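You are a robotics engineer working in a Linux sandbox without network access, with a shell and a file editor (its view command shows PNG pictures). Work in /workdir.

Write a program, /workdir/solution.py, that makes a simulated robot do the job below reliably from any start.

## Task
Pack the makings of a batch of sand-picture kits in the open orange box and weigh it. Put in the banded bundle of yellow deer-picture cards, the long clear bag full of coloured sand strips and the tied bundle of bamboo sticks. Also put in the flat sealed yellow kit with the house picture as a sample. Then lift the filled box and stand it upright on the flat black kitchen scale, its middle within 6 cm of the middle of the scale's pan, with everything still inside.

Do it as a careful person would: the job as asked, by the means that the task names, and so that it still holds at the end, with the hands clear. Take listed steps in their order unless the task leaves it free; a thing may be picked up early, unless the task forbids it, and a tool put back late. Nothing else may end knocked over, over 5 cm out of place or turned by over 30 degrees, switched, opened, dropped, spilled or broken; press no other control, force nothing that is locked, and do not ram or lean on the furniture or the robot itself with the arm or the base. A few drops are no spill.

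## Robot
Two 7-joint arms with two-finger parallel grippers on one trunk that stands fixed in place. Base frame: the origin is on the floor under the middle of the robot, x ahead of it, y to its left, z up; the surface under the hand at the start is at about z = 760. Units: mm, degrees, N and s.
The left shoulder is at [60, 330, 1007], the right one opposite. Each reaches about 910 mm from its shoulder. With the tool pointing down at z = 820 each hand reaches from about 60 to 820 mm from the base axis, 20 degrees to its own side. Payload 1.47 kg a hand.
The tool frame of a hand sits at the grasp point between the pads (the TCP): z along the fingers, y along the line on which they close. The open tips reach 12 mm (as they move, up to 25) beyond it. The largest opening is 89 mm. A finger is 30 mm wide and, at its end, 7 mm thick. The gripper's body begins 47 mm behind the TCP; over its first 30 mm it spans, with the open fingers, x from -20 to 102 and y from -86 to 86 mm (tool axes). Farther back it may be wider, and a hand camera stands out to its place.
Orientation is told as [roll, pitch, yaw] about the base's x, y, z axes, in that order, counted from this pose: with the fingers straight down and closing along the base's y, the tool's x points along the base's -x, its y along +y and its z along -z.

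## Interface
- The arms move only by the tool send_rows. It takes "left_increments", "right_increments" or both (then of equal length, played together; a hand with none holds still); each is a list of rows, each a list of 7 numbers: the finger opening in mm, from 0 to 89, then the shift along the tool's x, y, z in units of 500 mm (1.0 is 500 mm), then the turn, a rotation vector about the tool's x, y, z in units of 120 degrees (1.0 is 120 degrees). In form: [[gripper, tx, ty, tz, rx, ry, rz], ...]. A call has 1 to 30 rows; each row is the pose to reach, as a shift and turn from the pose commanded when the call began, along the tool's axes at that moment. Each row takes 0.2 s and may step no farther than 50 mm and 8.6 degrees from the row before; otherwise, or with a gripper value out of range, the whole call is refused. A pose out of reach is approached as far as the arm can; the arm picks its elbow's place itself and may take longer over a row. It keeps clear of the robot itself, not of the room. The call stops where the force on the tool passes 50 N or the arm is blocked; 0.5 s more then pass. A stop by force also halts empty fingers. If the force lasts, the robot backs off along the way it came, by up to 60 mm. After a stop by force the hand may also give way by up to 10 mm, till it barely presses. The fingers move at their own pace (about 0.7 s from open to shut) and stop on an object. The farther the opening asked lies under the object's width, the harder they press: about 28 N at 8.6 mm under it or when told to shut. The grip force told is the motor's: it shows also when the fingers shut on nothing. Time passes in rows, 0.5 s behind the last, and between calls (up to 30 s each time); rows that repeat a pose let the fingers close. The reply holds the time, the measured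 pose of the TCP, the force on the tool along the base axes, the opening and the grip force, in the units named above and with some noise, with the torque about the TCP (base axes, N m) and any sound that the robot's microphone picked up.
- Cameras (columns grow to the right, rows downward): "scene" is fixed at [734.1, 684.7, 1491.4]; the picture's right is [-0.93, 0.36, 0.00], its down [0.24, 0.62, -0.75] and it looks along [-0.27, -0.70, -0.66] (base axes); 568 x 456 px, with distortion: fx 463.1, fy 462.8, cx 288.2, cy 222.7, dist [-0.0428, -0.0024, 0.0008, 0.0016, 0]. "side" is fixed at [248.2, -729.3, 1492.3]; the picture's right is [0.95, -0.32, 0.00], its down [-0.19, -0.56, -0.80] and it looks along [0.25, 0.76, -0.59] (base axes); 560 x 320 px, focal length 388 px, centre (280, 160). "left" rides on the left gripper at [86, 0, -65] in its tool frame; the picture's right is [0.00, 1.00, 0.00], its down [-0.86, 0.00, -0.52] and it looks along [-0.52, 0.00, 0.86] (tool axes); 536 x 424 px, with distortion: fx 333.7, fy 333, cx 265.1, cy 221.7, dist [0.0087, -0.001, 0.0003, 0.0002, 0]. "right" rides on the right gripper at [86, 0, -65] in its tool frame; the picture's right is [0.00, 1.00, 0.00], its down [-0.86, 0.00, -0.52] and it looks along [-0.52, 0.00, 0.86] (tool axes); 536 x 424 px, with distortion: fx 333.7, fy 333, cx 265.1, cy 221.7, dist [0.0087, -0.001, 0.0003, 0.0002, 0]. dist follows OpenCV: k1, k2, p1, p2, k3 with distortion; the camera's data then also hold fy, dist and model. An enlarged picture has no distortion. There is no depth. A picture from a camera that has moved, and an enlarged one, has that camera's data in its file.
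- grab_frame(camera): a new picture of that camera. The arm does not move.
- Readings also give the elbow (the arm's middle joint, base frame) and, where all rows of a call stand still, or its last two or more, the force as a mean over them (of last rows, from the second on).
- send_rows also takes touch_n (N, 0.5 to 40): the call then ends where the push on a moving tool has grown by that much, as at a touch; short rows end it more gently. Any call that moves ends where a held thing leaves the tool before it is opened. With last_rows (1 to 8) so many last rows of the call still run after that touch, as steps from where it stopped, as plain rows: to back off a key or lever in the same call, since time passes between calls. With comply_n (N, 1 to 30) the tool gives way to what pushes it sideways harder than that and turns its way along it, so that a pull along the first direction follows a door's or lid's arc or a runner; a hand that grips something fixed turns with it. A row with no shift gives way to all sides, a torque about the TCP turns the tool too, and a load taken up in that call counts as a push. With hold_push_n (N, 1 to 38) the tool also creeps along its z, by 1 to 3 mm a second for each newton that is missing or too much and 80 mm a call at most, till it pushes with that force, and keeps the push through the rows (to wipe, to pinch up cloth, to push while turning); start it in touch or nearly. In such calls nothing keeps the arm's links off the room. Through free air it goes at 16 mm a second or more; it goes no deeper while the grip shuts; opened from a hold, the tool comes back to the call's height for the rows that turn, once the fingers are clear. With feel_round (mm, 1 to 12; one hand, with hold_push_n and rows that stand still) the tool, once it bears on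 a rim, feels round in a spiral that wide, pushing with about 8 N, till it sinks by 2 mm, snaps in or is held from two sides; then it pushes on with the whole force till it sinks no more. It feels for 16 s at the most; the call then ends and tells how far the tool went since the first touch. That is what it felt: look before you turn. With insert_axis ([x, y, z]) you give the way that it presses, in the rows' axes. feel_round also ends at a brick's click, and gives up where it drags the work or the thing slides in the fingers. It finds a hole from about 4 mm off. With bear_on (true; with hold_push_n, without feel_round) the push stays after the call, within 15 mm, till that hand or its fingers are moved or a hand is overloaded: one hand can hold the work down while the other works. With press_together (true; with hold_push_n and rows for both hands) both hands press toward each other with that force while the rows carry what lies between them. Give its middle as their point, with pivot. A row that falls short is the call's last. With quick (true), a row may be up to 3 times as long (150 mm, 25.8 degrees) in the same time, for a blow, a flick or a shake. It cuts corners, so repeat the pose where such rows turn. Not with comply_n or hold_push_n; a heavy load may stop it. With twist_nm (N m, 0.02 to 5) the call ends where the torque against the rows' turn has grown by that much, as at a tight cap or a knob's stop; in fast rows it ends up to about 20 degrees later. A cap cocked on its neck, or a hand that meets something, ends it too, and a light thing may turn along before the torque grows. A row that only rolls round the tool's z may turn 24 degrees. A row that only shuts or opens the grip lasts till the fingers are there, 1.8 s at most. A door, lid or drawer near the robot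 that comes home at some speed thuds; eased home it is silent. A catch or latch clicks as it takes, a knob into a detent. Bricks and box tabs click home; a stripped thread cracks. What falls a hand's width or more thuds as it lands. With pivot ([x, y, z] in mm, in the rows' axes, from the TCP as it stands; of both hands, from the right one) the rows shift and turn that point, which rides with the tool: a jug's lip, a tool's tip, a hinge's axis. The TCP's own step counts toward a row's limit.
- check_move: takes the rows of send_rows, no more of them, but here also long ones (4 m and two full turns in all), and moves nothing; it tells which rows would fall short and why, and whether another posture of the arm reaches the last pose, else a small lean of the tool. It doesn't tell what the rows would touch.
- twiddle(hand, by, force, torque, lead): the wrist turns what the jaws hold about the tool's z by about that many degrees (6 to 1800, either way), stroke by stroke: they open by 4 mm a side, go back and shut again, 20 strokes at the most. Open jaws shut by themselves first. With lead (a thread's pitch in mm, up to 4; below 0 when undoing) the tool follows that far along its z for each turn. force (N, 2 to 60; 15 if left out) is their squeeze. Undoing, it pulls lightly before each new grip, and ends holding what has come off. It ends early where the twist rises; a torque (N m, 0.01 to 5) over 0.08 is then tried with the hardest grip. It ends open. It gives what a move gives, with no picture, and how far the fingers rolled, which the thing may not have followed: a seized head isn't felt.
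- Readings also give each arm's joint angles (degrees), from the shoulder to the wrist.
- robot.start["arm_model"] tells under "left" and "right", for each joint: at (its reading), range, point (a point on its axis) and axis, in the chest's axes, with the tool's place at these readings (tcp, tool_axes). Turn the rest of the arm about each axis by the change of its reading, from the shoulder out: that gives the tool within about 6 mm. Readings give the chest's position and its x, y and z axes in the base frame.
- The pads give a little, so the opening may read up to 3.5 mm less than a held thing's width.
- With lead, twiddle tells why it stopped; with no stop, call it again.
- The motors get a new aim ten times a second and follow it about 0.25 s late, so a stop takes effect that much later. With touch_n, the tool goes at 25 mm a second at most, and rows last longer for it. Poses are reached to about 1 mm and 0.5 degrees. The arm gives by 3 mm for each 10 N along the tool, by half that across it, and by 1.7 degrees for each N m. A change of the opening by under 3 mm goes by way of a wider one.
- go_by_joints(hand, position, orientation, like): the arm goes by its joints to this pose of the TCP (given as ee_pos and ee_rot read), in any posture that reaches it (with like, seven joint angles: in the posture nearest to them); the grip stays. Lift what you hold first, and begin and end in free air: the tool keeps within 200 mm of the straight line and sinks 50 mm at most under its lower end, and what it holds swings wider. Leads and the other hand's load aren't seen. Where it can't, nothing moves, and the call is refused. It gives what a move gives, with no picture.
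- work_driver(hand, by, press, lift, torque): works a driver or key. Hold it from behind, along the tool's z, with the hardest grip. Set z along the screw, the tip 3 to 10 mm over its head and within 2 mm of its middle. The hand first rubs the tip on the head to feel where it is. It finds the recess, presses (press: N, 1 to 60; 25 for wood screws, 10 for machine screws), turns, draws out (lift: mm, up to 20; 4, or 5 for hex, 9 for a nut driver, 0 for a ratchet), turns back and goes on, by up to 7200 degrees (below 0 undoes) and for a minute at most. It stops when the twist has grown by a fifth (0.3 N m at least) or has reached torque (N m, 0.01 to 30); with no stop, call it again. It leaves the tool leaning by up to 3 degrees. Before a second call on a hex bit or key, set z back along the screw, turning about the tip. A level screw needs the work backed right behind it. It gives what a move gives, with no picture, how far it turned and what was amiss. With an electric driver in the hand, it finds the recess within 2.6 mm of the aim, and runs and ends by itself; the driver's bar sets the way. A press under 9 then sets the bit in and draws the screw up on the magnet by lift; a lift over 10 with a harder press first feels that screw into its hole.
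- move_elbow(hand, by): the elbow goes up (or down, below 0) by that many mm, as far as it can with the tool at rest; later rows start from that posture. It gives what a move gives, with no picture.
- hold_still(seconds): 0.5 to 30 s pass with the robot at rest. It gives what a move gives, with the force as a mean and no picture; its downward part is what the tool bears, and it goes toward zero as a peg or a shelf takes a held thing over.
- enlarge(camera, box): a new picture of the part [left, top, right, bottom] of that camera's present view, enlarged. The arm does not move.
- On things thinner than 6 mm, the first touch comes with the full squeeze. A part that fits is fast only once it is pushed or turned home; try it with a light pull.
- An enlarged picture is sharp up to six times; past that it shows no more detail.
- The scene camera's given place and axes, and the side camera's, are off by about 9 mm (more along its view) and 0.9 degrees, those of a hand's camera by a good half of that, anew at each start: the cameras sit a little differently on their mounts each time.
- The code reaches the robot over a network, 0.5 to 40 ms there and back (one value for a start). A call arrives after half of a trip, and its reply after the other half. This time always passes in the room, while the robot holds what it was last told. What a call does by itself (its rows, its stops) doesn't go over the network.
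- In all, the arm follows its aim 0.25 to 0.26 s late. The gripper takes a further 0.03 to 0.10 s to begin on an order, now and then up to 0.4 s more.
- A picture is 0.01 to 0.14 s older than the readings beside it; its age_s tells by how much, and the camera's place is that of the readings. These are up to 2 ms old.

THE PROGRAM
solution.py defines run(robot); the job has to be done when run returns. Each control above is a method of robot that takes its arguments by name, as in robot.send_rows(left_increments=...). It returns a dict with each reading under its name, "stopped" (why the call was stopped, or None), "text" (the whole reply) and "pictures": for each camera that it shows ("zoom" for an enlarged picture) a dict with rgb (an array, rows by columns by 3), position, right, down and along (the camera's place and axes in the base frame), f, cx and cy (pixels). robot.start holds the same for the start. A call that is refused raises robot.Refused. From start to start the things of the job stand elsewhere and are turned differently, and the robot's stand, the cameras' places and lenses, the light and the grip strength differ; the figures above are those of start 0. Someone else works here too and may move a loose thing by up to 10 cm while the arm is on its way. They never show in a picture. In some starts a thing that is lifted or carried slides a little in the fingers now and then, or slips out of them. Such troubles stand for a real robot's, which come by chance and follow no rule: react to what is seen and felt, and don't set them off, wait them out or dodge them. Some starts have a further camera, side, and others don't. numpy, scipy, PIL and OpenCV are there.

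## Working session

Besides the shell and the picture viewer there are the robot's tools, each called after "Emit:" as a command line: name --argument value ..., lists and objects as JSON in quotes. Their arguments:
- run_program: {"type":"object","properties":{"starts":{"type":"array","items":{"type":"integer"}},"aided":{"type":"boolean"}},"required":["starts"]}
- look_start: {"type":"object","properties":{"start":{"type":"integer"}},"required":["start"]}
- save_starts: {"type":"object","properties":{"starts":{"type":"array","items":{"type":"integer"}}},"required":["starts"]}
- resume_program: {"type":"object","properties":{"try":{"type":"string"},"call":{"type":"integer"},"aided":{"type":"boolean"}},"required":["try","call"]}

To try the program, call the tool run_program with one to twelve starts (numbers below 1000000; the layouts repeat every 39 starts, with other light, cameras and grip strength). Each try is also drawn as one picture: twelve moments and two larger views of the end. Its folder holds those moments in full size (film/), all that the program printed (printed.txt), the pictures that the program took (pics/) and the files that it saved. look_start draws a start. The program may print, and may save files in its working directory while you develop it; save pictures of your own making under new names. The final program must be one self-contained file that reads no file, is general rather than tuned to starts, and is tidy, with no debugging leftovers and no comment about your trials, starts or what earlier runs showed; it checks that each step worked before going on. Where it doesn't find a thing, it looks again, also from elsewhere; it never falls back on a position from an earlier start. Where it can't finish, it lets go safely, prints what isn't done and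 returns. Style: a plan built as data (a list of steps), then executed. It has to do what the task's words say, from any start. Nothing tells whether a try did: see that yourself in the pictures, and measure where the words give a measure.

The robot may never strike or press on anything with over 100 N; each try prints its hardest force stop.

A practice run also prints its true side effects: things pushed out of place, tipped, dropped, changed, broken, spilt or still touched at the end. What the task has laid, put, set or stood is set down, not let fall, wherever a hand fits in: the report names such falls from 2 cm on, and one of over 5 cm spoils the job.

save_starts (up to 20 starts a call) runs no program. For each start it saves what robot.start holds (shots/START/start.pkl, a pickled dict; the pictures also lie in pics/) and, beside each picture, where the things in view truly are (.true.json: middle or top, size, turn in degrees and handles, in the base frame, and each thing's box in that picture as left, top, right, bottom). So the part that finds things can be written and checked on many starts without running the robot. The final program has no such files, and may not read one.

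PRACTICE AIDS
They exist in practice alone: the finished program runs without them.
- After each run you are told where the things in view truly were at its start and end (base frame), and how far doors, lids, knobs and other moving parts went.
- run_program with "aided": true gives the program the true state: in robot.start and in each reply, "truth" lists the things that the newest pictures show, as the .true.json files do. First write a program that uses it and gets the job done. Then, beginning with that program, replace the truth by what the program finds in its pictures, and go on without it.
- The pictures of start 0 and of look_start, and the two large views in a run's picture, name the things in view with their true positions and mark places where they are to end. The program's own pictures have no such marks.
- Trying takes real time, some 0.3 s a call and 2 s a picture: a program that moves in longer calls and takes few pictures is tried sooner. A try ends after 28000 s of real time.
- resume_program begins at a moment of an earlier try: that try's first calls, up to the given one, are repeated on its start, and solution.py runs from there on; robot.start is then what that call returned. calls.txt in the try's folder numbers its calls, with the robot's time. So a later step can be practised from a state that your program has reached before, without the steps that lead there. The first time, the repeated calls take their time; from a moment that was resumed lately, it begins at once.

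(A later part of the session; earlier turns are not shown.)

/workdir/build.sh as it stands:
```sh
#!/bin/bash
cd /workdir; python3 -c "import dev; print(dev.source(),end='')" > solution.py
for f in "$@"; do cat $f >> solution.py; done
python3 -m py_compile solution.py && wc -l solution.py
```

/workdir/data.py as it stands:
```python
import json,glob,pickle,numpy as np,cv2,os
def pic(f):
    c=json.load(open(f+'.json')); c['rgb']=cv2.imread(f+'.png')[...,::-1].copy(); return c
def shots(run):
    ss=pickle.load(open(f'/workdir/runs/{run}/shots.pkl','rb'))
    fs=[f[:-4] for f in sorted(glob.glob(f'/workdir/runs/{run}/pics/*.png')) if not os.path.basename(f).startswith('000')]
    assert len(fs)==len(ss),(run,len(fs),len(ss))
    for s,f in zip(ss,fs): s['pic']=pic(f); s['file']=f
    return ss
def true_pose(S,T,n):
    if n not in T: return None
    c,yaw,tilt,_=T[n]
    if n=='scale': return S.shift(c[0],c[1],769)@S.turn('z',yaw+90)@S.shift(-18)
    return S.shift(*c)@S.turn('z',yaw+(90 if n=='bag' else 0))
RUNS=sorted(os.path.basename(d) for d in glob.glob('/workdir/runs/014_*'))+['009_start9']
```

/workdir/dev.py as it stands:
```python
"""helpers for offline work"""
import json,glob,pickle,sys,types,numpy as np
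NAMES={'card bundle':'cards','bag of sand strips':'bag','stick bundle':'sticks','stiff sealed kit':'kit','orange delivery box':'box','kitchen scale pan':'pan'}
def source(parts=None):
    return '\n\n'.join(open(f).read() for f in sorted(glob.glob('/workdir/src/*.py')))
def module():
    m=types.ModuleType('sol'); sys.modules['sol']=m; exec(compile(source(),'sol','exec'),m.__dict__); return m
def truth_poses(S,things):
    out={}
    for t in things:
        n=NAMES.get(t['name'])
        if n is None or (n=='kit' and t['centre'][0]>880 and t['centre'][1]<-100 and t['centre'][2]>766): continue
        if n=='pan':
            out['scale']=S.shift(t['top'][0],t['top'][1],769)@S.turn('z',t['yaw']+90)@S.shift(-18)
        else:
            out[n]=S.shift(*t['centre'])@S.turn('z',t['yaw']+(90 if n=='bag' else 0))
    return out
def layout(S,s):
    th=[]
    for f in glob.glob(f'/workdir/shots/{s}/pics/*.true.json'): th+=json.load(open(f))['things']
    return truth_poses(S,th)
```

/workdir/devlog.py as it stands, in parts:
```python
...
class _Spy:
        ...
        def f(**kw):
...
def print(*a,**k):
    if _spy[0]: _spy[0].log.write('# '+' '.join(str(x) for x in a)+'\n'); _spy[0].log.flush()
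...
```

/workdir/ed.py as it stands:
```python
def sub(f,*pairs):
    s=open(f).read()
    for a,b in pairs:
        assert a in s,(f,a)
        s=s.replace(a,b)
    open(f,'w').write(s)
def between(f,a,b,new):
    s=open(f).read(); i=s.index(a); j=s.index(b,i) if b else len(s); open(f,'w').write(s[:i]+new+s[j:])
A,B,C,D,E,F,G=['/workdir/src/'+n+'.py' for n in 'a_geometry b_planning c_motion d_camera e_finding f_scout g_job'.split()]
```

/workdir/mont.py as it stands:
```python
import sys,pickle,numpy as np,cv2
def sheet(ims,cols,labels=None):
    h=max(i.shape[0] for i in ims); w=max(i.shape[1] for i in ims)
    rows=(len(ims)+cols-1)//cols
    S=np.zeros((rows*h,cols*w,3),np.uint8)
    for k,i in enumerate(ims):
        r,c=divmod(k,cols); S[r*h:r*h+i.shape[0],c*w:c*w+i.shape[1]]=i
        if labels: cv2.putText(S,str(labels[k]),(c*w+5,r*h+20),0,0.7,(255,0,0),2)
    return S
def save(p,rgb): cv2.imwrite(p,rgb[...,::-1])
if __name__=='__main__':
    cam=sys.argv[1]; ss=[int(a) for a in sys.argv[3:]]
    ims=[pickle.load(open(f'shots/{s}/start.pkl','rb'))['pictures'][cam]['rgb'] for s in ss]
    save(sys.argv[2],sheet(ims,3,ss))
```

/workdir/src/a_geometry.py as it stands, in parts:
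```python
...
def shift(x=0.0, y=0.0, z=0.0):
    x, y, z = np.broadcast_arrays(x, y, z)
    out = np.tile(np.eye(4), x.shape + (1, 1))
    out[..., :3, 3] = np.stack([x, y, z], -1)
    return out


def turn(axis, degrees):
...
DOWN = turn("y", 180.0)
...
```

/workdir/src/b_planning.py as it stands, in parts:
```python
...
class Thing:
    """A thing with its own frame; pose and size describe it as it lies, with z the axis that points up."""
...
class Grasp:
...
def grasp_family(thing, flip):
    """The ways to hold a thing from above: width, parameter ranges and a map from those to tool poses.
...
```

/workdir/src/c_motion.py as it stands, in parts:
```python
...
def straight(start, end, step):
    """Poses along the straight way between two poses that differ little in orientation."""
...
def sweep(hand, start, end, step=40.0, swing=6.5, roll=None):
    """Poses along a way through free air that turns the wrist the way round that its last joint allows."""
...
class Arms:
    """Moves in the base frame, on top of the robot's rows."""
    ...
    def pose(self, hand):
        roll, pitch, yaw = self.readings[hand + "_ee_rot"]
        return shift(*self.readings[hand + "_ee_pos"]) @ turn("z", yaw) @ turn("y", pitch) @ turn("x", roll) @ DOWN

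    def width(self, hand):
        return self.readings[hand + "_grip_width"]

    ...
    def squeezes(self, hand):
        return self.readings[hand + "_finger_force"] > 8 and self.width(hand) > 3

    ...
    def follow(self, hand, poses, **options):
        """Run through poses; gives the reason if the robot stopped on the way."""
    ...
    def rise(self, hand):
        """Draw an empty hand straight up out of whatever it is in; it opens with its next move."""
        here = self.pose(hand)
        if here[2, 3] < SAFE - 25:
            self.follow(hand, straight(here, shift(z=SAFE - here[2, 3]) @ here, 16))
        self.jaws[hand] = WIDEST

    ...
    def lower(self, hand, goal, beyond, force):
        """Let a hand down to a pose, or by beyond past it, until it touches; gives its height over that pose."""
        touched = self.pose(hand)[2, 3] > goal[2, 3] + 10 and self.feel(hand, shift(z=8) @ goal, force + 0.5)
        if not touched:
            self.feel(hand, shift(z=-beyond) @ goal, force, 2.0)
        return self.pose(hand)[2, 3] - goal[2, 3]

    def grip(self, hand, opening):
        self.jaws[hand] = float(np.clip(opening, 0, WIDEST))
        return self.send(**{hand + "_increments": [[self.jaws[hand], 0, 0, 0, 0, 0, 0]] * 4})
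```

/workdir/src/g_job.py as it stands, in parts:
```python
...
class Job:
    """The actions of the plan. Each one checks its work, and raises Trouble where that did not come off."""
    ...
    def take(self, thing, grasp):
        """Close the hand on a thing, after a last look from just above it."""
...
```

View /workdir/runs/018_start62/film.png

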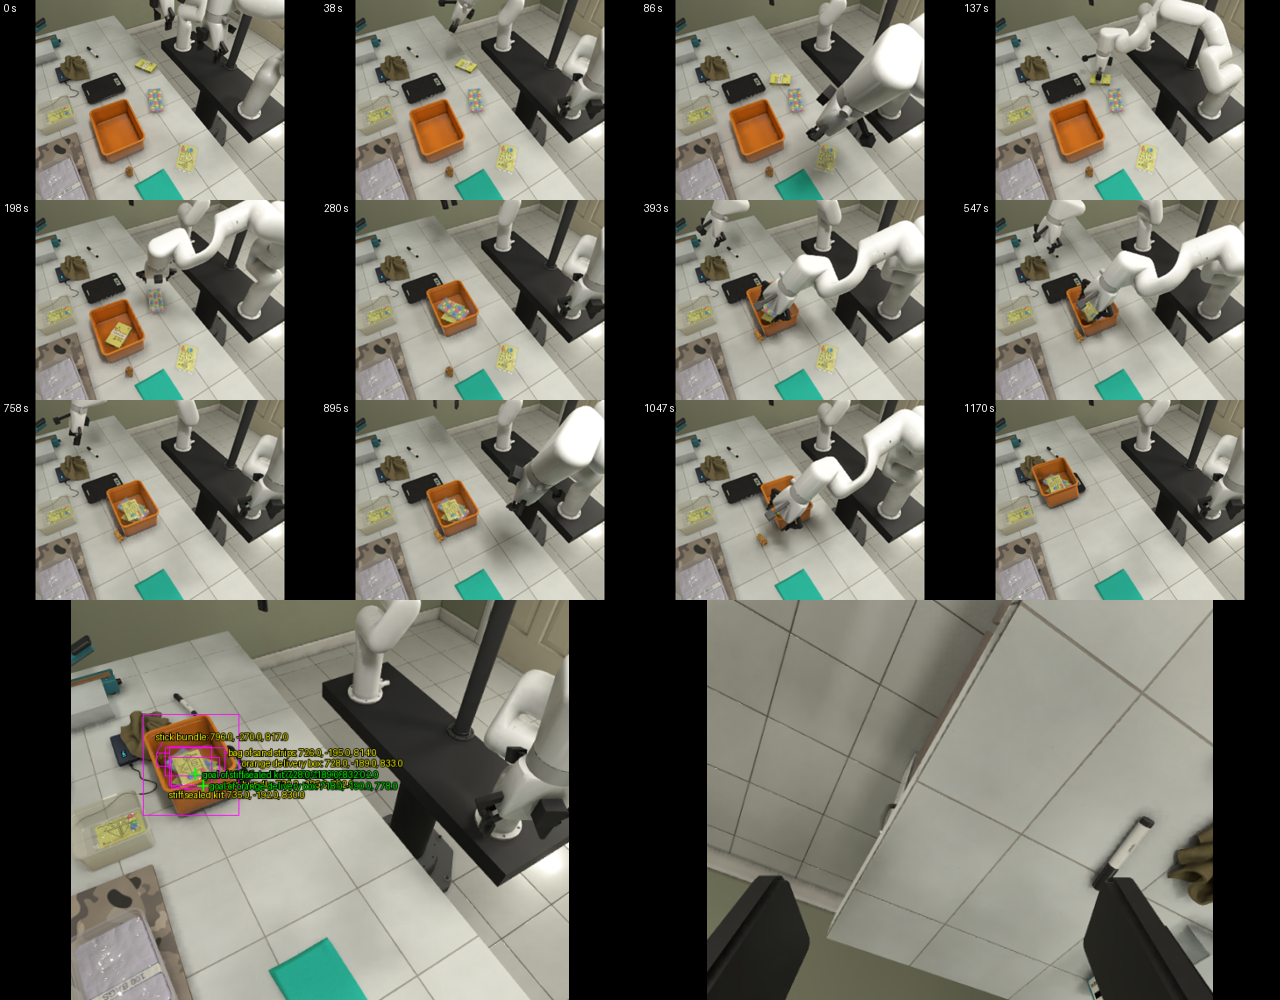

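```bash
cd /workdir && ls runs/018_start62/pics | grep png | tr '\n' ' '; cat tv.py; cat sh.py; grep -n "slipped\|^# Trying" runs/016_start2/log.txt; grep -n "box\[718,-44,838\]" -B3 -A4 runs/016_start2/log.txt | cut -c1-300; grep -n "box\[739,-89,827\]" -B3 -A3 runs/017_start40/log.txt | cut -c1-330
```

```text
000_left.png 000_right.png 000_scene.png 000_side.png 005_left.png 007_left.png 010_left.png 012_left.png 015_left.png 019_right.png 022_right.png 024_right.png 027_right.png 029_right.png 032_right.png 036_left.png 040_right.png 045_right.png 054_left.png 058_right.png 060_right.png 062_right.png 065_right.png 067_left.png 071_right.png 075_left.png 079_left.png 084_right.png 095_left.png 097_left.png 102_right.png 106_left.png 109_left.png 114_right.png 121_left.png 123_left.png 126_right.png 129_left.png 133_right.png 136_right.png 146_left.png 151_right.png 153_left.png 157_left.png 163_left.png 165_left.png 167_left.png 170_left.png 172_left.png 174_left.png 176_left.png 178_left.png 182_right.png 184_left.png 186_right.png 189_left.png 192_left.png 194_left.png 196_right.png 198_right.png 200_right.png 202_right.png 205_right.png 207_right.png 209_right.png 211_right.png 213_right.png 215_right.png 217_right.png 220_right.png 222_right.png 224_right.png 226_right.png 228_right.png 230_right.png 232_right.png 235_left.png 237_right.png 239_left.png 242_left.png 250_right.png 259_left.png 262_left.png 264_left.png 266_left.png 268_left.png 270_left.png 273_left.png 275_left.png 277_left.png 279_left.png 281_left.png 283_left.png 286_right.png 289_left.png 291_right.png 294_left.png 296_left.png 298_left.png 300_right.png 302_right.png 305_right.png 307_right.png 309_right.png 311_right.png 315_right.png 320_left.png 322_right.png 324_left.png 326_right.png 328_right.png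 331_right.png 333_right.png 335_right.png 338_right.png 340_right.png 344_left.png 347_right.png 351_left.png 353_right.png 355_right.png 357_right.png 359_right.png 361_right.png 363_right.png 365_right.png 367_right.png 369_right.png 371_right.png 373_right.png 375_right.png 378_right.png 380_right.png 382_right.png 385_right.png 388_left.png 390_right.png 392_left.png 394_right.png 396_right.png 400_right.png 402_right.png 404_right.png 406_right.png 408_right.png 410_right.png 412_right.png 414_right.png 416_right.png 418_right.png 420_right.png 422_right.png 424_right.png 427_right.png 429_right.png 431_right.png 433_left.png 435_left.png 437_left.png 439_right.png 441_right.png 443_right.png 445_right.png 447_right.png 449_left.png 451_right.png 455_left.png 457_left.png 459_left.png 461_left.png 463_left.png 465_left.png 467_left.png 469_left.png 471_left.png 473_left.png 475_left.png 477_left.png 481_right.png 483_left.png 485_left.png 487_left.png 489_left.png 491_left.png 493_left.png 495_left.png 497_left.png 499_left.png 501_left.png 503_left.png 505_left.png 507_left.png 509_left.png 511_left.png 513_right.png 515_left.png 518_left.png 521_right.png 525_right.png 532_left.png 534_right.png 536_left.png 541_left.png 544_left.png 551_left.png 553_left.png 555_left.png 557_left.png 559_left.png 562_left.png 566_right.png 568_left.png 572_left.png 575_left.png 577_left.png 580_left.png 582_left.png 584_left.png 586_left.png 589_left.png 593_right.png 596_left.png 599_left.png 601_left.png 603_left.png 605_left.png 608_left.png 610_left.png 613_right.png 615_left.png 619_left.png 623_right.png 630_left.png 634_right.png 636_right.png 639_left.png 642_left.png 652_right.png 654_right.png 656_right.png """tv.py name run:callno ... : mask/fit montage from logged shots"""
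import dev,numpy as np,cv2,sys,pickle,glob,os
import data
from mont import sheet,save
S=dev.module(); np.set_printoptions(suppress=True,linewidth=200)
class FakeArms(S.Arms):
    def __init__(s,r): s.readings=r
def view(s,mount=None):
    v=S.View(s['pic']); h=s['cam']; v.pose=v.told@(s['mount'] if mount is None else mount)
    a=FakeArms(s['read']); v.hide(a.parts(h)[:4]+a.parts(S.other_hand(h)))
    b=s['things'].get('box')
    if b is None: b=data.true_pose(S,s['truth'],'box')
    if b is not None: v.mark_box(S.Thing('box',b))
    return v
_c={}
def shots(run):
    if run not in _c:
        ss=data.shots(run); last={s['cam']:s['mount'] for s in ss if 'mount' in s}
        for s in ss: s['mount']=last[s['cam']]
        _c[run]=ss
    return _c[run]
def shot(run,n): return min(shots(run),key=lambda s:abs(s['n']-n))
if __name__=='__main__':
    name=sys.argv[1].rstrip('+'); inside=sys.argv[1].endswith('+'); ims=[]
    for a in sys.argv[2:]:
        run,ns=a.split(':')
        for n in ns.split(','):
            s=shot(run,int(n)); v=view(s)
            im=np.clip(v.rgb,0,255).astype(np.uint8)
            if name!='-':
                m=S.colour_mask(v,name)>0; im[m]=im[m]//2+np.array([0,0,120],np.uint8); im[v.clear==0]//=2
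                for b in S.blobs(v,name,inside):
                    x,y=b.edge.round().astype(int).T; im[y,x]=(255,0,0)
                r=S.spot(v,name,s['things'].get(name)); print(run,s['n'],None if r[0] is None else r[0][:3,3].round(1),np.round(r[1:],2),s['truth'].get(name))
                if r[0] is not None: cv2.polylines(im,[S.shape_outline(v,name,r[0])[0].round().astype(np.int32)],True,(0,255,0),1)
            cv2.putText(im,f"{run[4:]}:{s['n']}",(5,18),0,0.6,(255,255,0),2); ims.append(im)
    save('v/a.png',sheet(ims,3))
import sys,cv2,numpy as np,os
from mont import sheet
out=sys.argv[1]; cols=int(sys.argv[2]); fs=sys.argv[3:]
sc=float(os.environ.get('SC',1))
ims=[cv2.imread(f) for f in fs]
if sc!=1: ims=[cv2.resize(i,None,fx=sc,fy=sc,interpolation=cv2.INTER_AREA) for i in ims]
cv2.imwrite(out,sheet(ims,cols,[os.path.basename(f)[:-4] for f in fs]))
212:# Trying to stand the filled box on the scale: the box came down on something
211-  ~ lower high 11.3
212-# Trying to stand the filled box on the scale: the box came down on something
213-134 send_ t325.3 r n16 [652.4,-64.7,936.5] [-1.1,0.5,-74.0] F[0.3,0.0,-4.4] w10.2 f27.5 q[31,39,-11,65,8,76,-86] >> cards[718,-44,818]y-119t18 box[718,-43,860]y-74t18 bag[735,-46,835]y-2t18 sticks[686,12,846]y124t18 kit[742,-77,852]y16t18
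214:135 send_ t327.4 r n17 touch [651.4,-65.3,913.2] [-0.6,0.1,-74.0] F[0.3,-0.2,-3.6] w10.2 f28.1 q[31,39,-11,70,7,71,-86] STOP stopped in row 8 (right hand): the force on the tool changed by as much as  >> cards[718,-45,795]y-120t17 box[718,-44,838]y-74t17 bag[735,-47,813]y-2t17 sticks[686,11,823]
215-  ~ lower high 55.2
216-136 send_ t329.0 r n4 [651.3,-65.1,913.7] [-1.1,0.4,-74.0] F[-0.3,-0.5,-0.3] w22.5 f0.0 q[31,40,-11,69,8,72,-86] >> cards[738,-40,774]y-121t0 box[725,-42,815]y-74t0 bag[749,-43,796]y-1t0 sticks[698,15,796]y125t0 kit[751,-75,812]y16t0
217-137 go_by t334.3 l n0 [329.8,480.0,1079.8] [0.1,0.0,60.0] F[0.5,-0.4,-0.8] w88.4 f0.1 q[-15,-33,-9,128,-5,85,-143]
218-138 send_ t339.6 r n20 [684.1,-66.8,1183.7] [-0.6,25.1,-155.9] F[-0.9,-0.5,1.1] w88.7 f0.1 q[35,27,-22,54,13,74,-6]
196-120 send_ t248.4 r n17 touch [701.6,37.5,858.3] [0.1,23.0,-90.2] F[0.0,0.0,-0.1] w33.6 f0.0 q[7,60,34,54,-9,60,-62]
197-121 send_ t250.1 r n4 [702.8,37.9,860.0] [1.4,23.1,-89.8] F[-2.4,-0.4,2.5] w9.5 f27.6 q[7,59,34,56,-10,58,-62] >> box[792,40,816]y-90t1
198-122 send_ t253.4 r n10 [701.4,38.1,926.1] [8.3,22.5,-86.5] F[-0.5,-0.4,-5.4] w10.1 f28.0 q[5,50,34,63,-10,54,-61] >> cards[792,41,833]y-126t5 box[785,41,875]y-90t5 bag[784,45,856]y31t5 sticks[832,107,852]y135t5 kit[786,34,871]y-7t5
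199:123 send_ t257.5 r n24 [652.9,-134.2,928.1] [10.0,22.7,-86.3] F[-0.1,-0.9,0.0] w0.0 f22.9 q[-26,30,46,100,-1,43,-77] STOP stopped in row 19 (right hand): the held thing left the tool; the commanded >> cards[754,-88,785]y-119t6 box[739,-89,827]y-82t6 bag[750,-80,807]y34t6 sticks[797,-12,800]y149t6 kit[753,-92,824]y5t6
200-# Trying to stand the filled box on the scale: the box slipped out of the fingers
201-124 send_ t261.4 r n13 [701.6,-157.0,1185.8] [0.0,24.0,-154.1] F[0.1,0.8,0.0] w88.7 f0.0 q[-4,26,29,56,-10,75,-6]
202-125 grab_ right
```

```bash
cd /workdir && P=runs/018_start62/pics; SC=0.7 python3 sh.py v/a.png 4 $P/163_left.png $P/170_left.png $P/172_left.png $P/174_left.png $P/433_left.png $P/435_left.png $P/437_left.png $P/449_left.png $P/575_left.png $P/580_left.png $P/584_left.png $P/589_left.png
```

```text
(no output)
```

View /workdir/v/a.png

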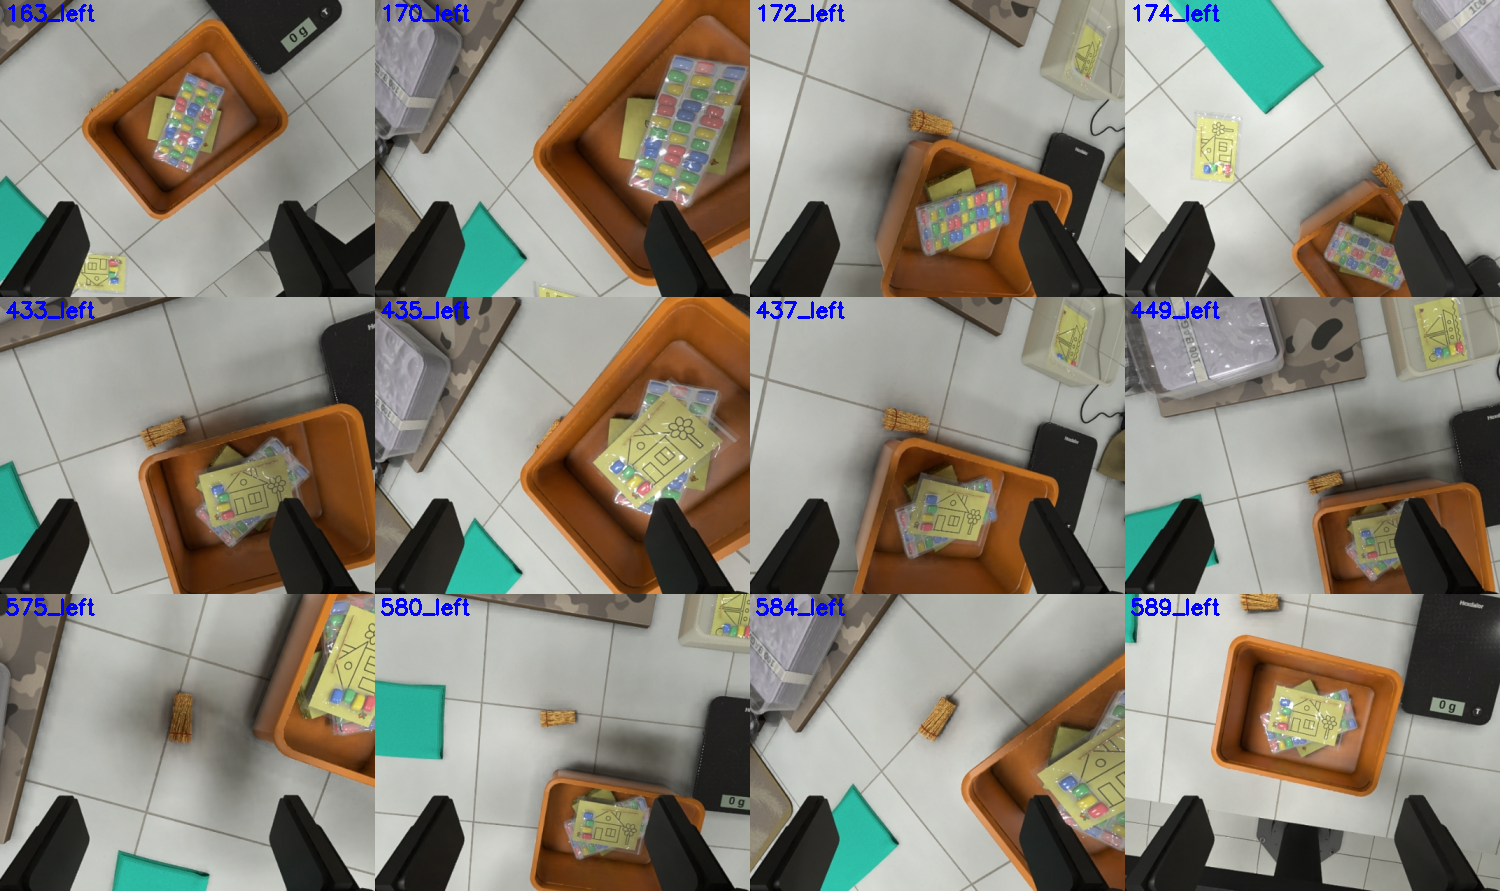

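```bash
cd /workdir && cat > slides.py <<'E'
import sys,glob,re,os,numpy as np
for d in sorted(sum([glob.glob('/workdir/runs/'+a+'_*') for a in sys.argv[1:]],[])):
    if not os.path.exists(d+'/log.txt'): continue
    T={}; held=None; out=[]
    for l in open(d+'/log.txt'):
        for n,x,y,z,yw,t in re.findall(r'(\w+)\[(-?\d+),(-?\d+),(-?\d+)\]y(-?\d+)t(\d+)',l): T[n]=np.array([x,y,z,t],float)
        m=re.match(r'(\d+) send_ t([\d.]+) (\w) n(\d+) (touch )?\[(.*?)\] \[(.*?)\] F\[(.*?)\] w([\d.]+) f([\d.]+)',l)
        if not m: continue
        p=np.array(eval(m[6])); w=float(m[9]); f=float(m[10])
        if held is None and f>8 and w>3 and m[4]=='4':
            name='box' if w<14 else min((n for n in T if n not in('box','scale')),key=lambda n:np.linalg.norm(T[n][:3]-p))
            held=(name,m[3],p-T[name][:3],float(m[2])); first=True
        elif held and m[3]==held[1]:
            name=held[0]; rel=p-T[name][:3]
            if f<8 or w<3:
                if w<3: out.append(f"{name}:OUT({re.findall('row (..)',l)} of {m[4]} z{T[name][2]:.0f} t{T[name][3]:.0f})")
                held=None
            else:
                dz=rel[2]-held[2][2]
                if first or abs(dz-last)>3: 
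                    if abs(dz)>(3 if name!='box' else 13): out.append(f"{name}:{dz:.0f}t{T[name][3]:.0f}{'' if first else '*'}")
                first=False; last=dz
    if out: print(os.path.basename(d),' '.join(out))
E
python3 slides.py 010 011 012 013 014 015 016 017 019
```

```text
Traceback (most recent call last):
  File "/workdir/slides.py", line 11, in <module>
    name='box' if w<14 else min((n for n in T if n not in('box','scale')),key=lambda n:np.linalg.norm(T[n][:3]-p))
                            ~~~^^^^^^^^^^^^^^^^^^^^^^^^^^^^^^^^^^^^^^^^^^^^^^^^^^^^^^^^^^^^^^^^^^^^^^^^^^^^^^^^^^^
ValueError: min() iterable argument is empty
```

```bash
cd /workdir && python3 - <<'E'
from ed import *
sub('slides.py',("name='box' if w<14 else min(","name='box' if w<14 or len(T)<3 else min("),("held=(name,m[3],p-T[name][:3],float(m[2])); first=True","held=(name,m[3],p-T[name][:3],float(m[2])) if name in T else None; first=True"))
E
python3 slides.py 010 011 012 013 014 015 016 017 019; head -c 600 runs/017_start46/log.txt
```

```text
015_start0 cards:134t0 cards:56t0* cards:48t0*
015_start1 bag:135t0 bag:13t0* bag:4t0* kit:-7t13 box:21t14
015_start17 cards:132t0 cards:59t0* cards:48t0*
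015_start5 cards:138t0 cards:60t0* cards:47t0* box:20t14
016_start1 kit:-6t11
016_start10 sticks:136t0
016_start16 bag:132t1 bag:57t1* bag:48t1*
016_start2 sticks:-8t4* sticks:133t0 sticks:136t0* sticks:56t0* sticks:48t0* box:22t15 box:33t18* box:33t18* box:22t15 box:26t15*
016_start3 bag:136t0 bag:64t0* bag:52t0*
016_start9 sticks:135t89 sticks:90t89*
017_start40 kit:-5t9 box:OUT(['19'] of 24 z827 t6)
017_start41 sticks:134t0 sticks:65t0* sticks:48t0*
017_start42 cards:134t0 cards:56t0* cards:49t0*
017_start43 bag:136t0 bag:59t0* bag:48t0*
017_start44 cards:136t0 cards:68t0* cards:49t0*
017_start45 cards:131t0 cards:62t0* cards:51t0*
017_start49 sticks:132t0 sticks:58t0* sticks:48t0*
017_start50 cards:134t1 cards:56t1*
019_start55 sticks:136t1 sticks:60t1* sticks:50t1* box:49t15 box:34t6* box:30t0*
1 go_by t2.4 r n0 [329.7,-480.6,1079.7] [-0.1,0.1,-59.9] F[0.6,-0.2,0.4] w88.7 f0.1 q[-16,-33,-9,128,-5,85,-143]
2 go_by t4.7 l n0 [329.2,480.3,1079.5] [0.0,0.1,59.9] F[-0.4,-0.8,0.0] w88.9 f0.0 q[-15,-33,-9,128,-5,85,-143]
3 send_ t7.5 l n11 [627.2,327.9,1176.3] [-14.8,18.8,67.0] F[-0.2,0.4,0.4] w88.9 f0.0 q[-7,19,-4,61,25,96,-118]
4 grab_ left
5 send_ t9.9 l n9 [563.7,90.1,1217.7] [-10.7,22.6,80.4] F[-0.7,-0.4,1.1] w88.9 f0.1 q[11,8,5,71,19,85,-79]
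6 grab_ left
7 send_ t13.0 l n13 [383.9,115.3,1086.3] [0.1,24.8,150.1] F[-0.2,-0.9,-0.2] w88.9 f0.1 q[7,-40,20,138,17,55,-10]
8 grab_ left
9 send
```

```bash
cd /workdir && grep -n "kit slipped" -B12 -A3 runs/017_start46/log.txt | cut -c1-300; grep -c . runs/017_start46/calls.txt; grep -h "left the tool" runs/01[5679]*/log.txt | sed 's/.*n\([0-9]*\) .*stopped in row \([0-9]*\).*/\2 of \1/' | tr '\n' ';'; grep -H "^# Trying" runs/01[5679]*/log.txt | sed 's/runs.//; s/.log.txt.*: / /' | tr '\n' ';'
```

```text
157-  ~ record kit[459.3, 317.4, 763.5] h85 s0
158-98 check every row is in reach
159-  ~ grasp left score 17.1 at [-40.  -5.  21.] pitch 0 place [684.  55. 827.] h15 lean 0
160-99 send_ t224.4 l n13 [460.5,277.3,812.0] [0.1,-0.2,-94.7] F[0.7,0.2,0.0] w76.7 f0.1 q[-88,-35,95,138,49,49,57]
161-100 grab_ left
162-  ~ spot kit 0.65 0.93 [459.4 316.9 763.5]
163-  ~ stays_put True
164-101 send_ t226.3 l n7 touch [460.7,277.5,788.8] [0.1,-0.1,-94.8] F[0.1,-0.2,0.1] w76.7 f0.1 q[-93,-35,102,138,52,46,55]
165-102 send_ t229.6 l n20 touch [462.2,277.0,779.5] [0.1,-0.1,-94.7] F[-0.4,-0.5,1.7] w76.7 f0.3 q[-95,-36,104,138,54,45,54] STOP stopped in row 14 (left hand): the force on the tool changed by as much as 
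166-103 send_ t230.5 l n2 [460.4,276.8,784.1] [-0.3,0.2,-95.2] F[-0.5,-0.2,-0.3] w76.7 f0.1 q[-94,-36,103,138,52,46,54]
167-104 send_ t232.2 l n4 [460.4,276.6,785.2] [0.0,0.2,-95.2] F[-1.5,-0.3,3.9] w56.1 f27.7 q[-93,-36,103,138,52,45,54]
168-105 send_ t237.7 l n23 [646.3,40.1,917.6] [-0.1,0.1,-164.9] F[-0.3,-0.9,-0.6] w40.9 f0.2 q[-123,-51,126,66,39,79,23] STOP stopped in row 23 (left hand): the held thing left the tool; the commanded  >> kit[691,78,812]y15t0
169:# Trying to put the sealed house kit in the box: the kit slipped out of the fingers
170-106 go_by t243.0 r n0 [329.9,-480.2,1079.9] [0.0,0.1,-59.9] F[-0.2,-0.8,0.3] w88.9 f0.0 q[-15,-33,-10,128,-5,85,-143]
171-107 send_ t248.9 l n27 [330.8,480.3,1082.0] [0.0,-0.1,60.1] F[0.4,-0.7,-0.2] w88.9 f0.1 q[-120,67,136,123,-43,110,-98]
172-108 go_by t252.8 l n0 [330.5,480.0,1080.1] [0.0,-0.1,60.1] F[-0.6,0.6,-0.1] w88.9 f0.1 q[-15,-33,-9,128,-5,85,-143]
143
8 of 27;18 of 18;13 of 25;17 of 26;19 of 24;9 of 27;9 of 27;12 of 27;10 of 26;23 of 23;16 of 27;13 of 22;16 of 22;015_start0 the bag has moved;015_start1 the box has moved;015_start1 the box has moved;015_start1 the box has moved;015_start1 the box has moved;015_start1 the box has moved;015_start1 the box has moved;015_start1 the box has moved;015_start1 the box has moved;015_start1 the box has moved;015_start1 the box has moved;015_start1 the box has moved;015_start1 the box has moved;015_start1 the box has moved;015_start1 the box has moved;015_start1 the box has moved;015_start1 the box has moved;015_start1 the box has moved;015_start1 the box has moved;015_start17 the scale is nowhere to be seen;015_start5 the right hand had no way with the bag;016_start10 the cards slipped out of the fingers;016_start10 the kit slipped out of the fingers;016_start2 the box came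 down on something;016_start3 the cards has moved;016_start3 the bag slipped out of the fingers;016_start3 the box is not seen where it was;016_start9 the sticks slipped out of the fingers;016_start9 the kit slipped out of the fingers;017_start40 the box slipped out of the fingers;017_start43 the cards has moved;017_start44 the cards slipped out of the fingers;017_start44 the cards slipped out of the fingers;017_start44 the right hand had no way with the bag;017_start44 the kit slipped out of the fingers;017_start44 the kit slipped out of the fingers;017_start46 the kit slipped out of the fingers;017_start48 the cards has moved;017_start49 the cards slipped out of the fingers;017_start51 the kit has moved;019_start55 the bag slipped out of the fingers;019_start55 the right arm fell short;019_start62 the kit slipped out of the fingers;
```

```bash
cd /workdir && cat > x_slide.py <<'E'
def run(robot):
    arms=Arms(robot); h='left'; arms.jaws[h]=41.0
    def rep(tag):
        o=robot.grab_frame(camera=h)
        k=[t for t in o['truth'] if t['name']=='stiff sealed kit' and t['centre'][0]<860]
        print(tag,arms.readings['t'],arms.readings[h+'_ee_pos'],arms.width(h),[(t['centre'],t['yaw'],t.get('tilt')) for t in k])
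    rep('start')
    p=arms.pose(h)
    for z in (15,40,80,130):
        print(arms.follow(h,straight(arms.pose(h),shift(z=z)@p,20))); rep(f'z{z}')
    for i in range(8):
        print(arms.follow(h,straight(arms.pose(h),shift(x=60*((i+1)%2),z=130)@p,30))); rep('side')
        if not arms.squeezes(h): break
E
./build.sh x_slide.py
```

```text
1702 solution.py
```

Emit:
resume_program --try "017_start46" --call 104 --aided true

```text
start 46: the program ran to its end; ended at 250 s after 25 calls; force stops 0; side effects: kit is still touched; picture: runs/020_start46/film.png
truly, at the start (base frame, mm): card bundle middle [448.0, -270.0, 770.0], turned -140.0 degrees; orange delivery box middle [695.0, 14.0, 815.0], turned -75.0 degrees; bag of sand strips middle [419.0, 114.0, 772.0], turned 78.0 degrees; stick bundle middle [625.0, 194.0, 792.0], turned -43.0 degrees; stiff sealed kit middle [459.0, 317.0, 764.0], turned 85.0 degrees; kitchen scale pan top [718.0, -290.0, 778.0], turned -90.0 degrees
truly, at the end (base frame, mm): card bundle middle [693.0, 13.0, 774.0], turned -123.0 degrees; orange delivery box middle [695.0, 14.0, 815.0], turned -75.0 degrees; bag of sand strips middle [691.0, 13.0, 796.0], turned -13.0 degrees; stick bundle middle [752.0, -22.0, 796.0], turned 59.0 degrees; stiff sealed kit middle [459.0, 318.0, 894.0], turned 85.0 degrees; kitchen scale pan top [718.0, -290.0, 778.0], turned -90.0 degrees; green mat middle [698.0, 436.0, 761.0], its own corners [[773.0, 285.0, 761.0], [764.0, 585.0, 761.0], [758.0, 588.0, 763.0], [768.0, 288.0, 763.0]], 52% lying open; kitchen scale tare button middle [614.0, -345.0, 779.0], slid to -0.0 (shut 0.0, open 2.0); kitchen scale middle [700.0, -290.0, 769.0], turned -90.0 degrees
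truly, parts that move: kitchen scale tare button slides from 0 (shut) to 2 (open) mm: -0 at the start, -0 to -0 on the way, -0 at the end; top stock drawer slides from 0 (shut) to 475 (open) mm: 0 at the start, 0 to 0 on the way, 0 at the end; second stock drawer slides from 0 (shut) to 475 (open) mm: 0 at the start, 0 to 0 on the way, 0 at the end; third stock drawer slides from 0 (shut) to 475 (open) mm: 0 at the start, 0 to 0 on the way, 0 at the end
start 232.2 [460.4, 276.5, 785.1] 56.1 [([458.0, 317.0, 764.0], 85.0, 0)]
None
z15 233.6 [460.9, 277.3, 799.5] 56.1 [([458.0, 318.0, 778.0], 85.0, 0)]
None
z40 234.9 [460.6, 276.3, 824.8] 56.1 [([458.0, 317.0, 803.0], 85.0, 0)]
None
z80 236.4 [460.4, 277.0, 864.7] 56.1 [([458.0, 317.0, 843.0], 85.0, 0)]
None
z130 237.9 [459.3, 274.6, 914.9] 56.1 [([457.0, 315.0, 893.0], 85.0, 0)]
None
side 239.5 [521.3, 277.0, 916.0] 56.1 [([519.0, 317.0, 894.0], 85.0, 0)]
None
side 241.0 [459.6, 276.3, 915.2] 56.1 [([457.0, 317.0, 894.0], 85.0, 0)]
None
side 242.5 [520.9, 276.7, 915.4] 56.1 [([518.0, 317.0, 894.0], 85.0, 0)]
None
side 244.0 [459.9, 277.1, 914.8] 56.1 [([457.0, 318.0, 893.0], 85.0, 0)]
None
side 245.6 [521.7, 276.6, 915.0] 56.1 [([519.0, 317.0, 894.0], 85.0, 0)]
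None
side 247.1 [460.1, 275.8, 915.8] 56.1 [([457.0, 316.0, 894.0], 85.0, 0)]
None
side 248.6 [519.4, 276.5, 914.0] 56.1 [([517.0, 317.0, 893.0], 85.0, 0)]
None
side 249.9 [461.2, 277.2, 915.8] 56.1 [([459.0, 318.0, 894.0], 85.0, 0)]
```

```bash
cd /workdir && cat > x_slide.py <<'E'
def run(robot):
    arms=Arms(robot); h='left'; arms.jaws[h]=41.0
    def rep(tag):
        o=robot.grab_frame(camera=h)
        k=[t for t in o['truth'] if t['name']=='stiff sealed kit' and t['centre'][0]<860]
        print(tag,arms.readings['t'],arms.readings[h+'_ee_pos'],arms.readings[h+'_ee_rot'],arms.width(h),[(t['centre'],t['yaw'],t.get('tilt')) for t in k],arms.readings[h+'_joint angles'],arms.readings[h+'_elbow'])
    p=arms.pose(h); top=shift(z=135)@p
    goal=shift(646.3,40.1,917.6)@turn('z',-164.9)@DOWN
    poses=straight(p,top,20)+sweep(h,top,goal,30,6)
    print(len(poses))
    for a,b in ((0,12),(12,16),(16,19),(19,30)):
        print(arms.follow(h,poses[a:b])); rep(str(b))
E
./build.sh x_slide.py
```

```text
1701 solution.py
```

Emit:
resume_program --try "017_start46" --call 104 --aided true

```text
start 46: the program ran to its end; ended at 239 s after 8 calls; force stops 0; side effects: stiff sealed kit was let fall 4 cm into its place; picture: runs/021_start46/film.png
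truly, at the start (base frame, mm): card bundle middle [448.0, -270.0, 770.0], turned -140.0 degrees; orange delivery box middle [695.0, 14.0, 815.0], turned -75.0 degrees; bag of sand strips middle [419.0, 114.0, 772.0], turned 78.0 degrees; stick bundle middle [625.0, 194.0, 792.0], turned -43.0 degrees; stiff sealed kit middle [459.0, 317.0, 764.0], turned 85.0 degrees; kitchen scale pan top [718.0, -290.0, 778.0], turned -90.0 degrees
truly, at the end (base frame, mm): card bundle middle [693.0, 13.0, 774.0], turned -123.0 degrees; orange delivery box middle [695.0, 14.0, 815.0], turned -75.0 degrees; bag of sand strips middle [691.0, 13.0, 796.0], turned -13.0 degrees; stick bundle middle [752.0, -22.0, 796.0], turned 59.0 degrees; stiff sealed kit middle [461.0, 319.0, 764.0], turned 81.0 degrees; kitchen scale pan top [718.0, -290.0, 778.0], turned -90.0 degrees; kitchen scale middle [700.0, -290.0, 769.0], turned -90.0 degrees; clear bag middle [1016.0, 151.0, 830.0], its own corners [[1065.0, 220.0, 830.0], [972.0, 223.0, 830.0], [967.0, 87.0, 830.0], [1061.0, 84.0, 830.0]], 100% lying open; clear bag middle [1032.0, 124.0, 829.0], its own corners [[960.0, 167.0, 829.0], [965.0, 73.0, 829.0], [1100.0, 80.0, 829.0], [1095.0, 174.0, 829.0]], 100% lying open; clear bag middle [1032.0, 124.0, 829.0], its own corners [[959.0, 166.0, 829.0], [965.0, 72.0, 829.0], [1101.0, 81.0, 829.0], [1095.0, 175.0, 829.0]], 100% lying open; kitchen scale tare button middle [614.0, -345.0, 779.0], slid to -0.0 (shut 0.0, open 2.0); pack of clear bags middle [1027.0, 173.0, 826.0], turned -87.0 degrees; pack of clear bags middle [1027.0, 173.0, 821.0], turned -87.0 degrees; pack of clear bags middle [1027.0, 173.0, 816.0], turned -87.0 degrees; pack of clear bags middle [1027.0, 173.0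, 811.0], turned -87.0 degrees; pack of clear bags middle [1027.0, 173.0, 806.0], turned -87.0 degrees
truly, parts that move: kitchen scale tare button slides from 0 (shut) to 2 (open) mm: -0 at the start, -0 to -0 on the way, -0 at the end
23
stopped in row 9 (left hand): the held thing left the tool; the commanded pose is now the measured one
12 234.5 [461.4, 277.7, 908.2] [0.3, 0.2, -95.1] 41.1 [([461.0, 319.0, 764.0], 81.0, 0)] [-74.1, -36.2, 74.3, 133.7, 39.3, 63.5, 61.7] [65.6, 160.2, 1251.5]
None
16 236.9 [553.4, 158.4, 917.6] [-0.2, 0.0, -130.3] 41.1 [([461.0, 319.0, 764.0], 81.0, 0)] [-98.8, -33.2, 106.6, 107.5, 34.8, 66.4, 44.8] [137.1, 167.0, 1242.0]
None
19 238.0 [599.0, 98.7, 917.4] [0.1, 0.1, -147.4] 41.1 [([461.0, 319.0, 764.0], 81.0, 0)] [-111.0, -40.7, 118.1, 90.5, 37.3, 71.6, 33.3] [177.2, 149.8, 1212.1]
None
30 239.3 [645.9, 39.4, 917.5] [-0.1, 0.1, -164.8] 41.1 [([461.0, 319.0, 764.0], 81.0, 0)] [-123.8, -51.2, 126.8, 66.4, 39.2, 79.7, 23.3] [231.3, 146.3, 1167.5]
```

```bash
cd /workdir && cat > x_slide.py <<'E'
def run(robot):
    job=Job(robot); arms=job.arms; h='left'; arms.jaws[h]=41.0
    def kit():
        o=robot.grab_frame(camera=h)
        k=[t for t in o['truth'] if t['name']=='stiff sealed kit' and t['centre'][0]<860]
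        return k[0] if k else None
    job.scout.stays_put=lambda *a:True
    for i in range(14):
        if i:
            k=kit()
            if k is None or k.get('tilt',0)>5: print('lost',k); break
            th=Thing('kit',shift(*k['centre'][:2],763.5)@turn('z',k['yaw']))
            w,r,tools=grasp_family(th,180.0)
            try: job.take(th,Grasp(h,tools(np.zeros((1,4)))[0],w))
            except Trouble as t: print(t); arms.grip(h,80); arms.rise(h); continue
        p=arms.pose(h); top=shift(z=135)@p; F=arms.readings[h+'_wrist_force']
        fast=i%2==0
        s=arms.follow(h,straight(p,top,20 if fast else 7)+straight(top,shift(x=100)@top,30 if fast else 12)+straight(shift(x=100)@top,top,30 if fast else 12))
        k=kit()
        print(i,'fast' if fast else 'slow',round(p[2,3],1),F[2],s and s[:18],arms.width(h),k and (round(arms.pose(h)[2,3]-k['centre'][2],1),k.get('tilt')))
        if arms.squeezes(h): arms.lower(h,p,4,2.5)
        arms.grip(h,77); arms.rise(h)
E
./build.sh x_slide.py
```

```text
1711 solution.py
```

Emit:
resume_program --try "017_start46" --call 104 --aided true

```text
start 46: the program ran to its end; ended at 628 s after 165 calls; force stops 0; side effects: none; picture: runs/022_start46/film.png
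truly, at the start (base frame, mm): card bundle middle [448.0, -270.0, 770.0], turned -140.0 degrees; orange delivery box middle [695.0, 14.0, 815.0], turned -75.0 degrees; bag of sand strips middle [419.0, 114.0, 772.0], turned 78.0 degrees; stick bundle middle [625.0, 194.0, 792.0], turned -43.0 degrees; stiff sealed kit middle [459.0, 317.0, 764.0], turned 85.0 degrees; kitchen scale pan top [718.0, -290.0, 778.0], turned -90.0 degrees
truly, at the end (base frame, mm): card bundle middle [693.0, 13.0, 774.0], turned -123.0 degrees; orange delivery box middle [695.0, 14.0, 815.0], turned -75.0 degrees; bag of sand strips middle [691.0, 13.0, 796.0], turned -13.0 degrees; stick bundle middle [752.0, -22.0, 796.0], turned 59.0 degrees; stiff sealed kit middle [477.0, 263.0, 764.0], turned 83.0 degrees; kitchen scale pan top [718.0, -290.0, 778.0], turned -90.0 degrees; green mat middle [698.0, 436.0, 761.0], its own corners [[773.0, 285.0, 761.0], [764.0, 585.0, 761.0], [758.0, 588.0, 763.0], [768.0, 288.0, 763.0]], 52% lying open; kitchen scale tare button middle [614.0, -345.0, 779.0], slid to -0.0 (shut 0.0, open 2.0); kitchen scale middle [700.0, -290.0, 769.0], turned -90.0 degrees
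truly, parts that move: kitchen scale tare button slides from 0 (shut) to 2 (open) mm: -0 at the start, -0 to -0 on the way, -0 at the end
0 fast 785.1 2.4 None 56.1 (np.float64(21.2), 0)
1 slow 785.1 2.0 None 55.9 (np.float64(20.9), 0)
the fingers did not close on the kit as they should
3 slow 785.0 3.0 None 55.8 (np.float64(21.4), 0)
4 fast 785.1 2.6 None 56.0 (np.float64(24.5), 3)
5 slow 785.4 2.9 None 56.1 (np.float64(21.2), 0)
6 fast 784.8 2.5 None 56.0 (np.float64(25.4), 4)
7 slow 785.1 3.2 None 56.1 (np.float64(21.8), 0)
8 fast 785.2 1.3 None 55.8 (np.float64(21.6), 0)
9 slow 785.1 0.7 None 55.7 (np.float64(21.0), 0)
10 fast 785.0 1.4 None 56.3 (np.float64(21.5), 0)
11 slow 785.0 2.7 None 56.0 (np.float64(21.3), 0)
12 fast 785.2 1.5 None 56.0 (np.float64(21.7), 1)
13 slow 785.2 2.7 None 56.1 (np.float64(21.3), 0)
```

```bash
cd /workdir && cat > x_slide.py <<'E'
def run(robot):
    job=Job(robot); arms=job.arms; h='left'; arms.jaws[h]=41.0
    def kit():
        o=robot.grab_frame(camera=h)
        k=[t for t in o['truth'] if t['name']=='stiff sealed kit' and t['centre'][0]<860]
        return k[0] if k else None
    job.scout.stays_put=lambda *a:True
    p0=arms.pose(h)
    for i in range(30):
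        if i:
            k=kit()
            if k is None or k.get('tilt',0)>5: print('lost',k); break
            th=Thing('kit',shift(*k['centre'][:2],763.5)@turn('z',k['yaw']))
            w,r,tools=grasp_family(th,180.0)
            try: job.take(th,Grasp(h,tools(np.zeros((1,4)))[0],w))
            except Trouble as t: print(t,arms.width(h),arms.pose(h)[2,3],arms.readings[h+'_finger_force']); arms.grip(h,80); arms.rise(h); continue
        p=arms.pose(h); top=shift(z=135)@p; F=arms.readings[h+'_wrist_force']
        up,side=[(20,30),(6,30),(6,10)][i%3]
        out=[]
        for poses in (straight(p,top,up),straight(top,shift(x=120)@top,side)+straight(shift(x=120)@top,shift(z=135)@p0,side)):
            s=arms.follow(h,poses); k=kit()
            out.append('OUT' if not arms.squeezes(h) else f"{arms.pose(h)[2,3]-k['centre'][2]:.1f}/{k.get('tilt')}")
            if out[-1]=='OUT': break
        print(i,up,side,round(p[2,3],1),F[2],*out)
        if arms.squeezes(h): arms.lower(h,p0,4,2.5)
        arms.grip(h,77); arms.rise(h)
E
./build.sh x_slide.py
```

```text
1715 solution.py
```

Emit:
resume_program --try "017_start46" --call 104 --aided true

```text
start 46: the program ran to its end; ended at 1074 s after 390 calls; force stops 0; side effects: none; picture: runs/023_start46/film.png
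truly, at the start (base frame, mm): card bundle middle [448.0, -270.0, 770.0], turned -140.0 degrees; orange delivery box middle [695.0, 14.0, 815.0], turned -75.0 degrees; bag of sand strips middle [419.0, 114.0, 772.0], turned 78.0 degrees; stick bundle middle [625.0, 194.0, 792.0], turned -43.0 degrees; stiff sealed kit middle [459.0, 317.0, 764.0], turned 85.0 degrees; kitchen scale pan top [718.0, -290.0, 778.0], turned -90.0 degrees
truly, at the end (base frame, mm): card bundle middle [693.0, 13.0, 774.0], turned -123.0 degrees; orange delivery box middle [695.0, 14.0, 815.0], turned -75.0 degrees; bag of sand strips middle [691.0, 13.0, 796.0], turned -13.0 degrees; stick bundle middle [752.0, -22.0, 796.0], turned 59.0 degrees; stiff sealed kit middle [519.0, 320.0, 764.0], turned 83.0 degrees; kitchen scale pan top [718.0, -290.0, 778.0], turned -90.0 degrees; green mat middle [698.0, 436.0, 761.0], its own corners [[773.0, 285.0, 761.0], [764.0, 585.0, 761.0], [758.0, 588.0, 763.0], [768.0, 288.0, 763.0]], 52% lying open; kitchen scale tare button middle [614.0, -345.0, 779.0], slid to -0.0 (shut 0.0, open 2.0); kitchen scale middle [700.0, -290.0, 769.0], turned -90.0 degrees
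truly, parts that move: kitchen scale tare button slides from 0 (shut) to 2 (open) mm: -0 at the start, -0 to -0 on the way, -0 at the end
0 20 30 785.1 2.4 21.9/0 21.7/0
1 6 30 785.1 1.9 21.1/0 21.1/0
the fingers did not close on the kit as they should 41.6 786.6 1.2
3 20 30 785.3 1.9 21.6/0 22.5/1
4 6 30 785.0 -0.1 21.3/0 20.7/1
5 6 10 785.1 -0.4 21.0/0 20.9/0
6 20 30 785.3 3.9 21.6/0 21.1/0
7 6 30 785.2 2.7 21.9/0 21.6/0
8 6 10 785.2 3.2 21.3/0 21.6/0
9 20 30 785.1 2.9 21.9/0 23.2/2
10 6 30 785.2 3.2 22.0/0 21.4/0
11 6 10 784.9 2.2 22.0/0 21.7/0
12 20 30 784.9 1.8 21.6/0 21.4/0
13 6 30 785.1 2.7 22.1/0 21.5/0
14 6 10 784.9 1.4 21.2/0 21.6/0
15 20 30 784.9 2.7 21.8/0 21.8/0
16 6 30 785.3 2.3 21.6/0 21.2/0
17 6 10 785.2 3.2 21.2/0 22.0/0
18 20 30 785.3 2.4 23.5/2 27.8/6
19 6 30 785.1 2.8 OUT
20 6 10 784.9 1.8 21.6/0 21.1/0
21 20 30 785.0 2.2 20.9/0 20.9/0
22 6 30 785.1 2.3 OUT
23 6 10 784.8 0.7 21.5/0 21.2/0
24 20 30 784.9 2.9 21.1/0 20.6/1
25 6 30 785.0 2.2 OUT
26 6 10 785.1 2.4 21.7/0 21.6/0
27 20 30 785.1 3.1 21.7/0 21.5/0
28 6 30 785.0 1.9 21.0/0 21.1/0
29 6 10 784.9 2.4 21.4/0 OUT
```

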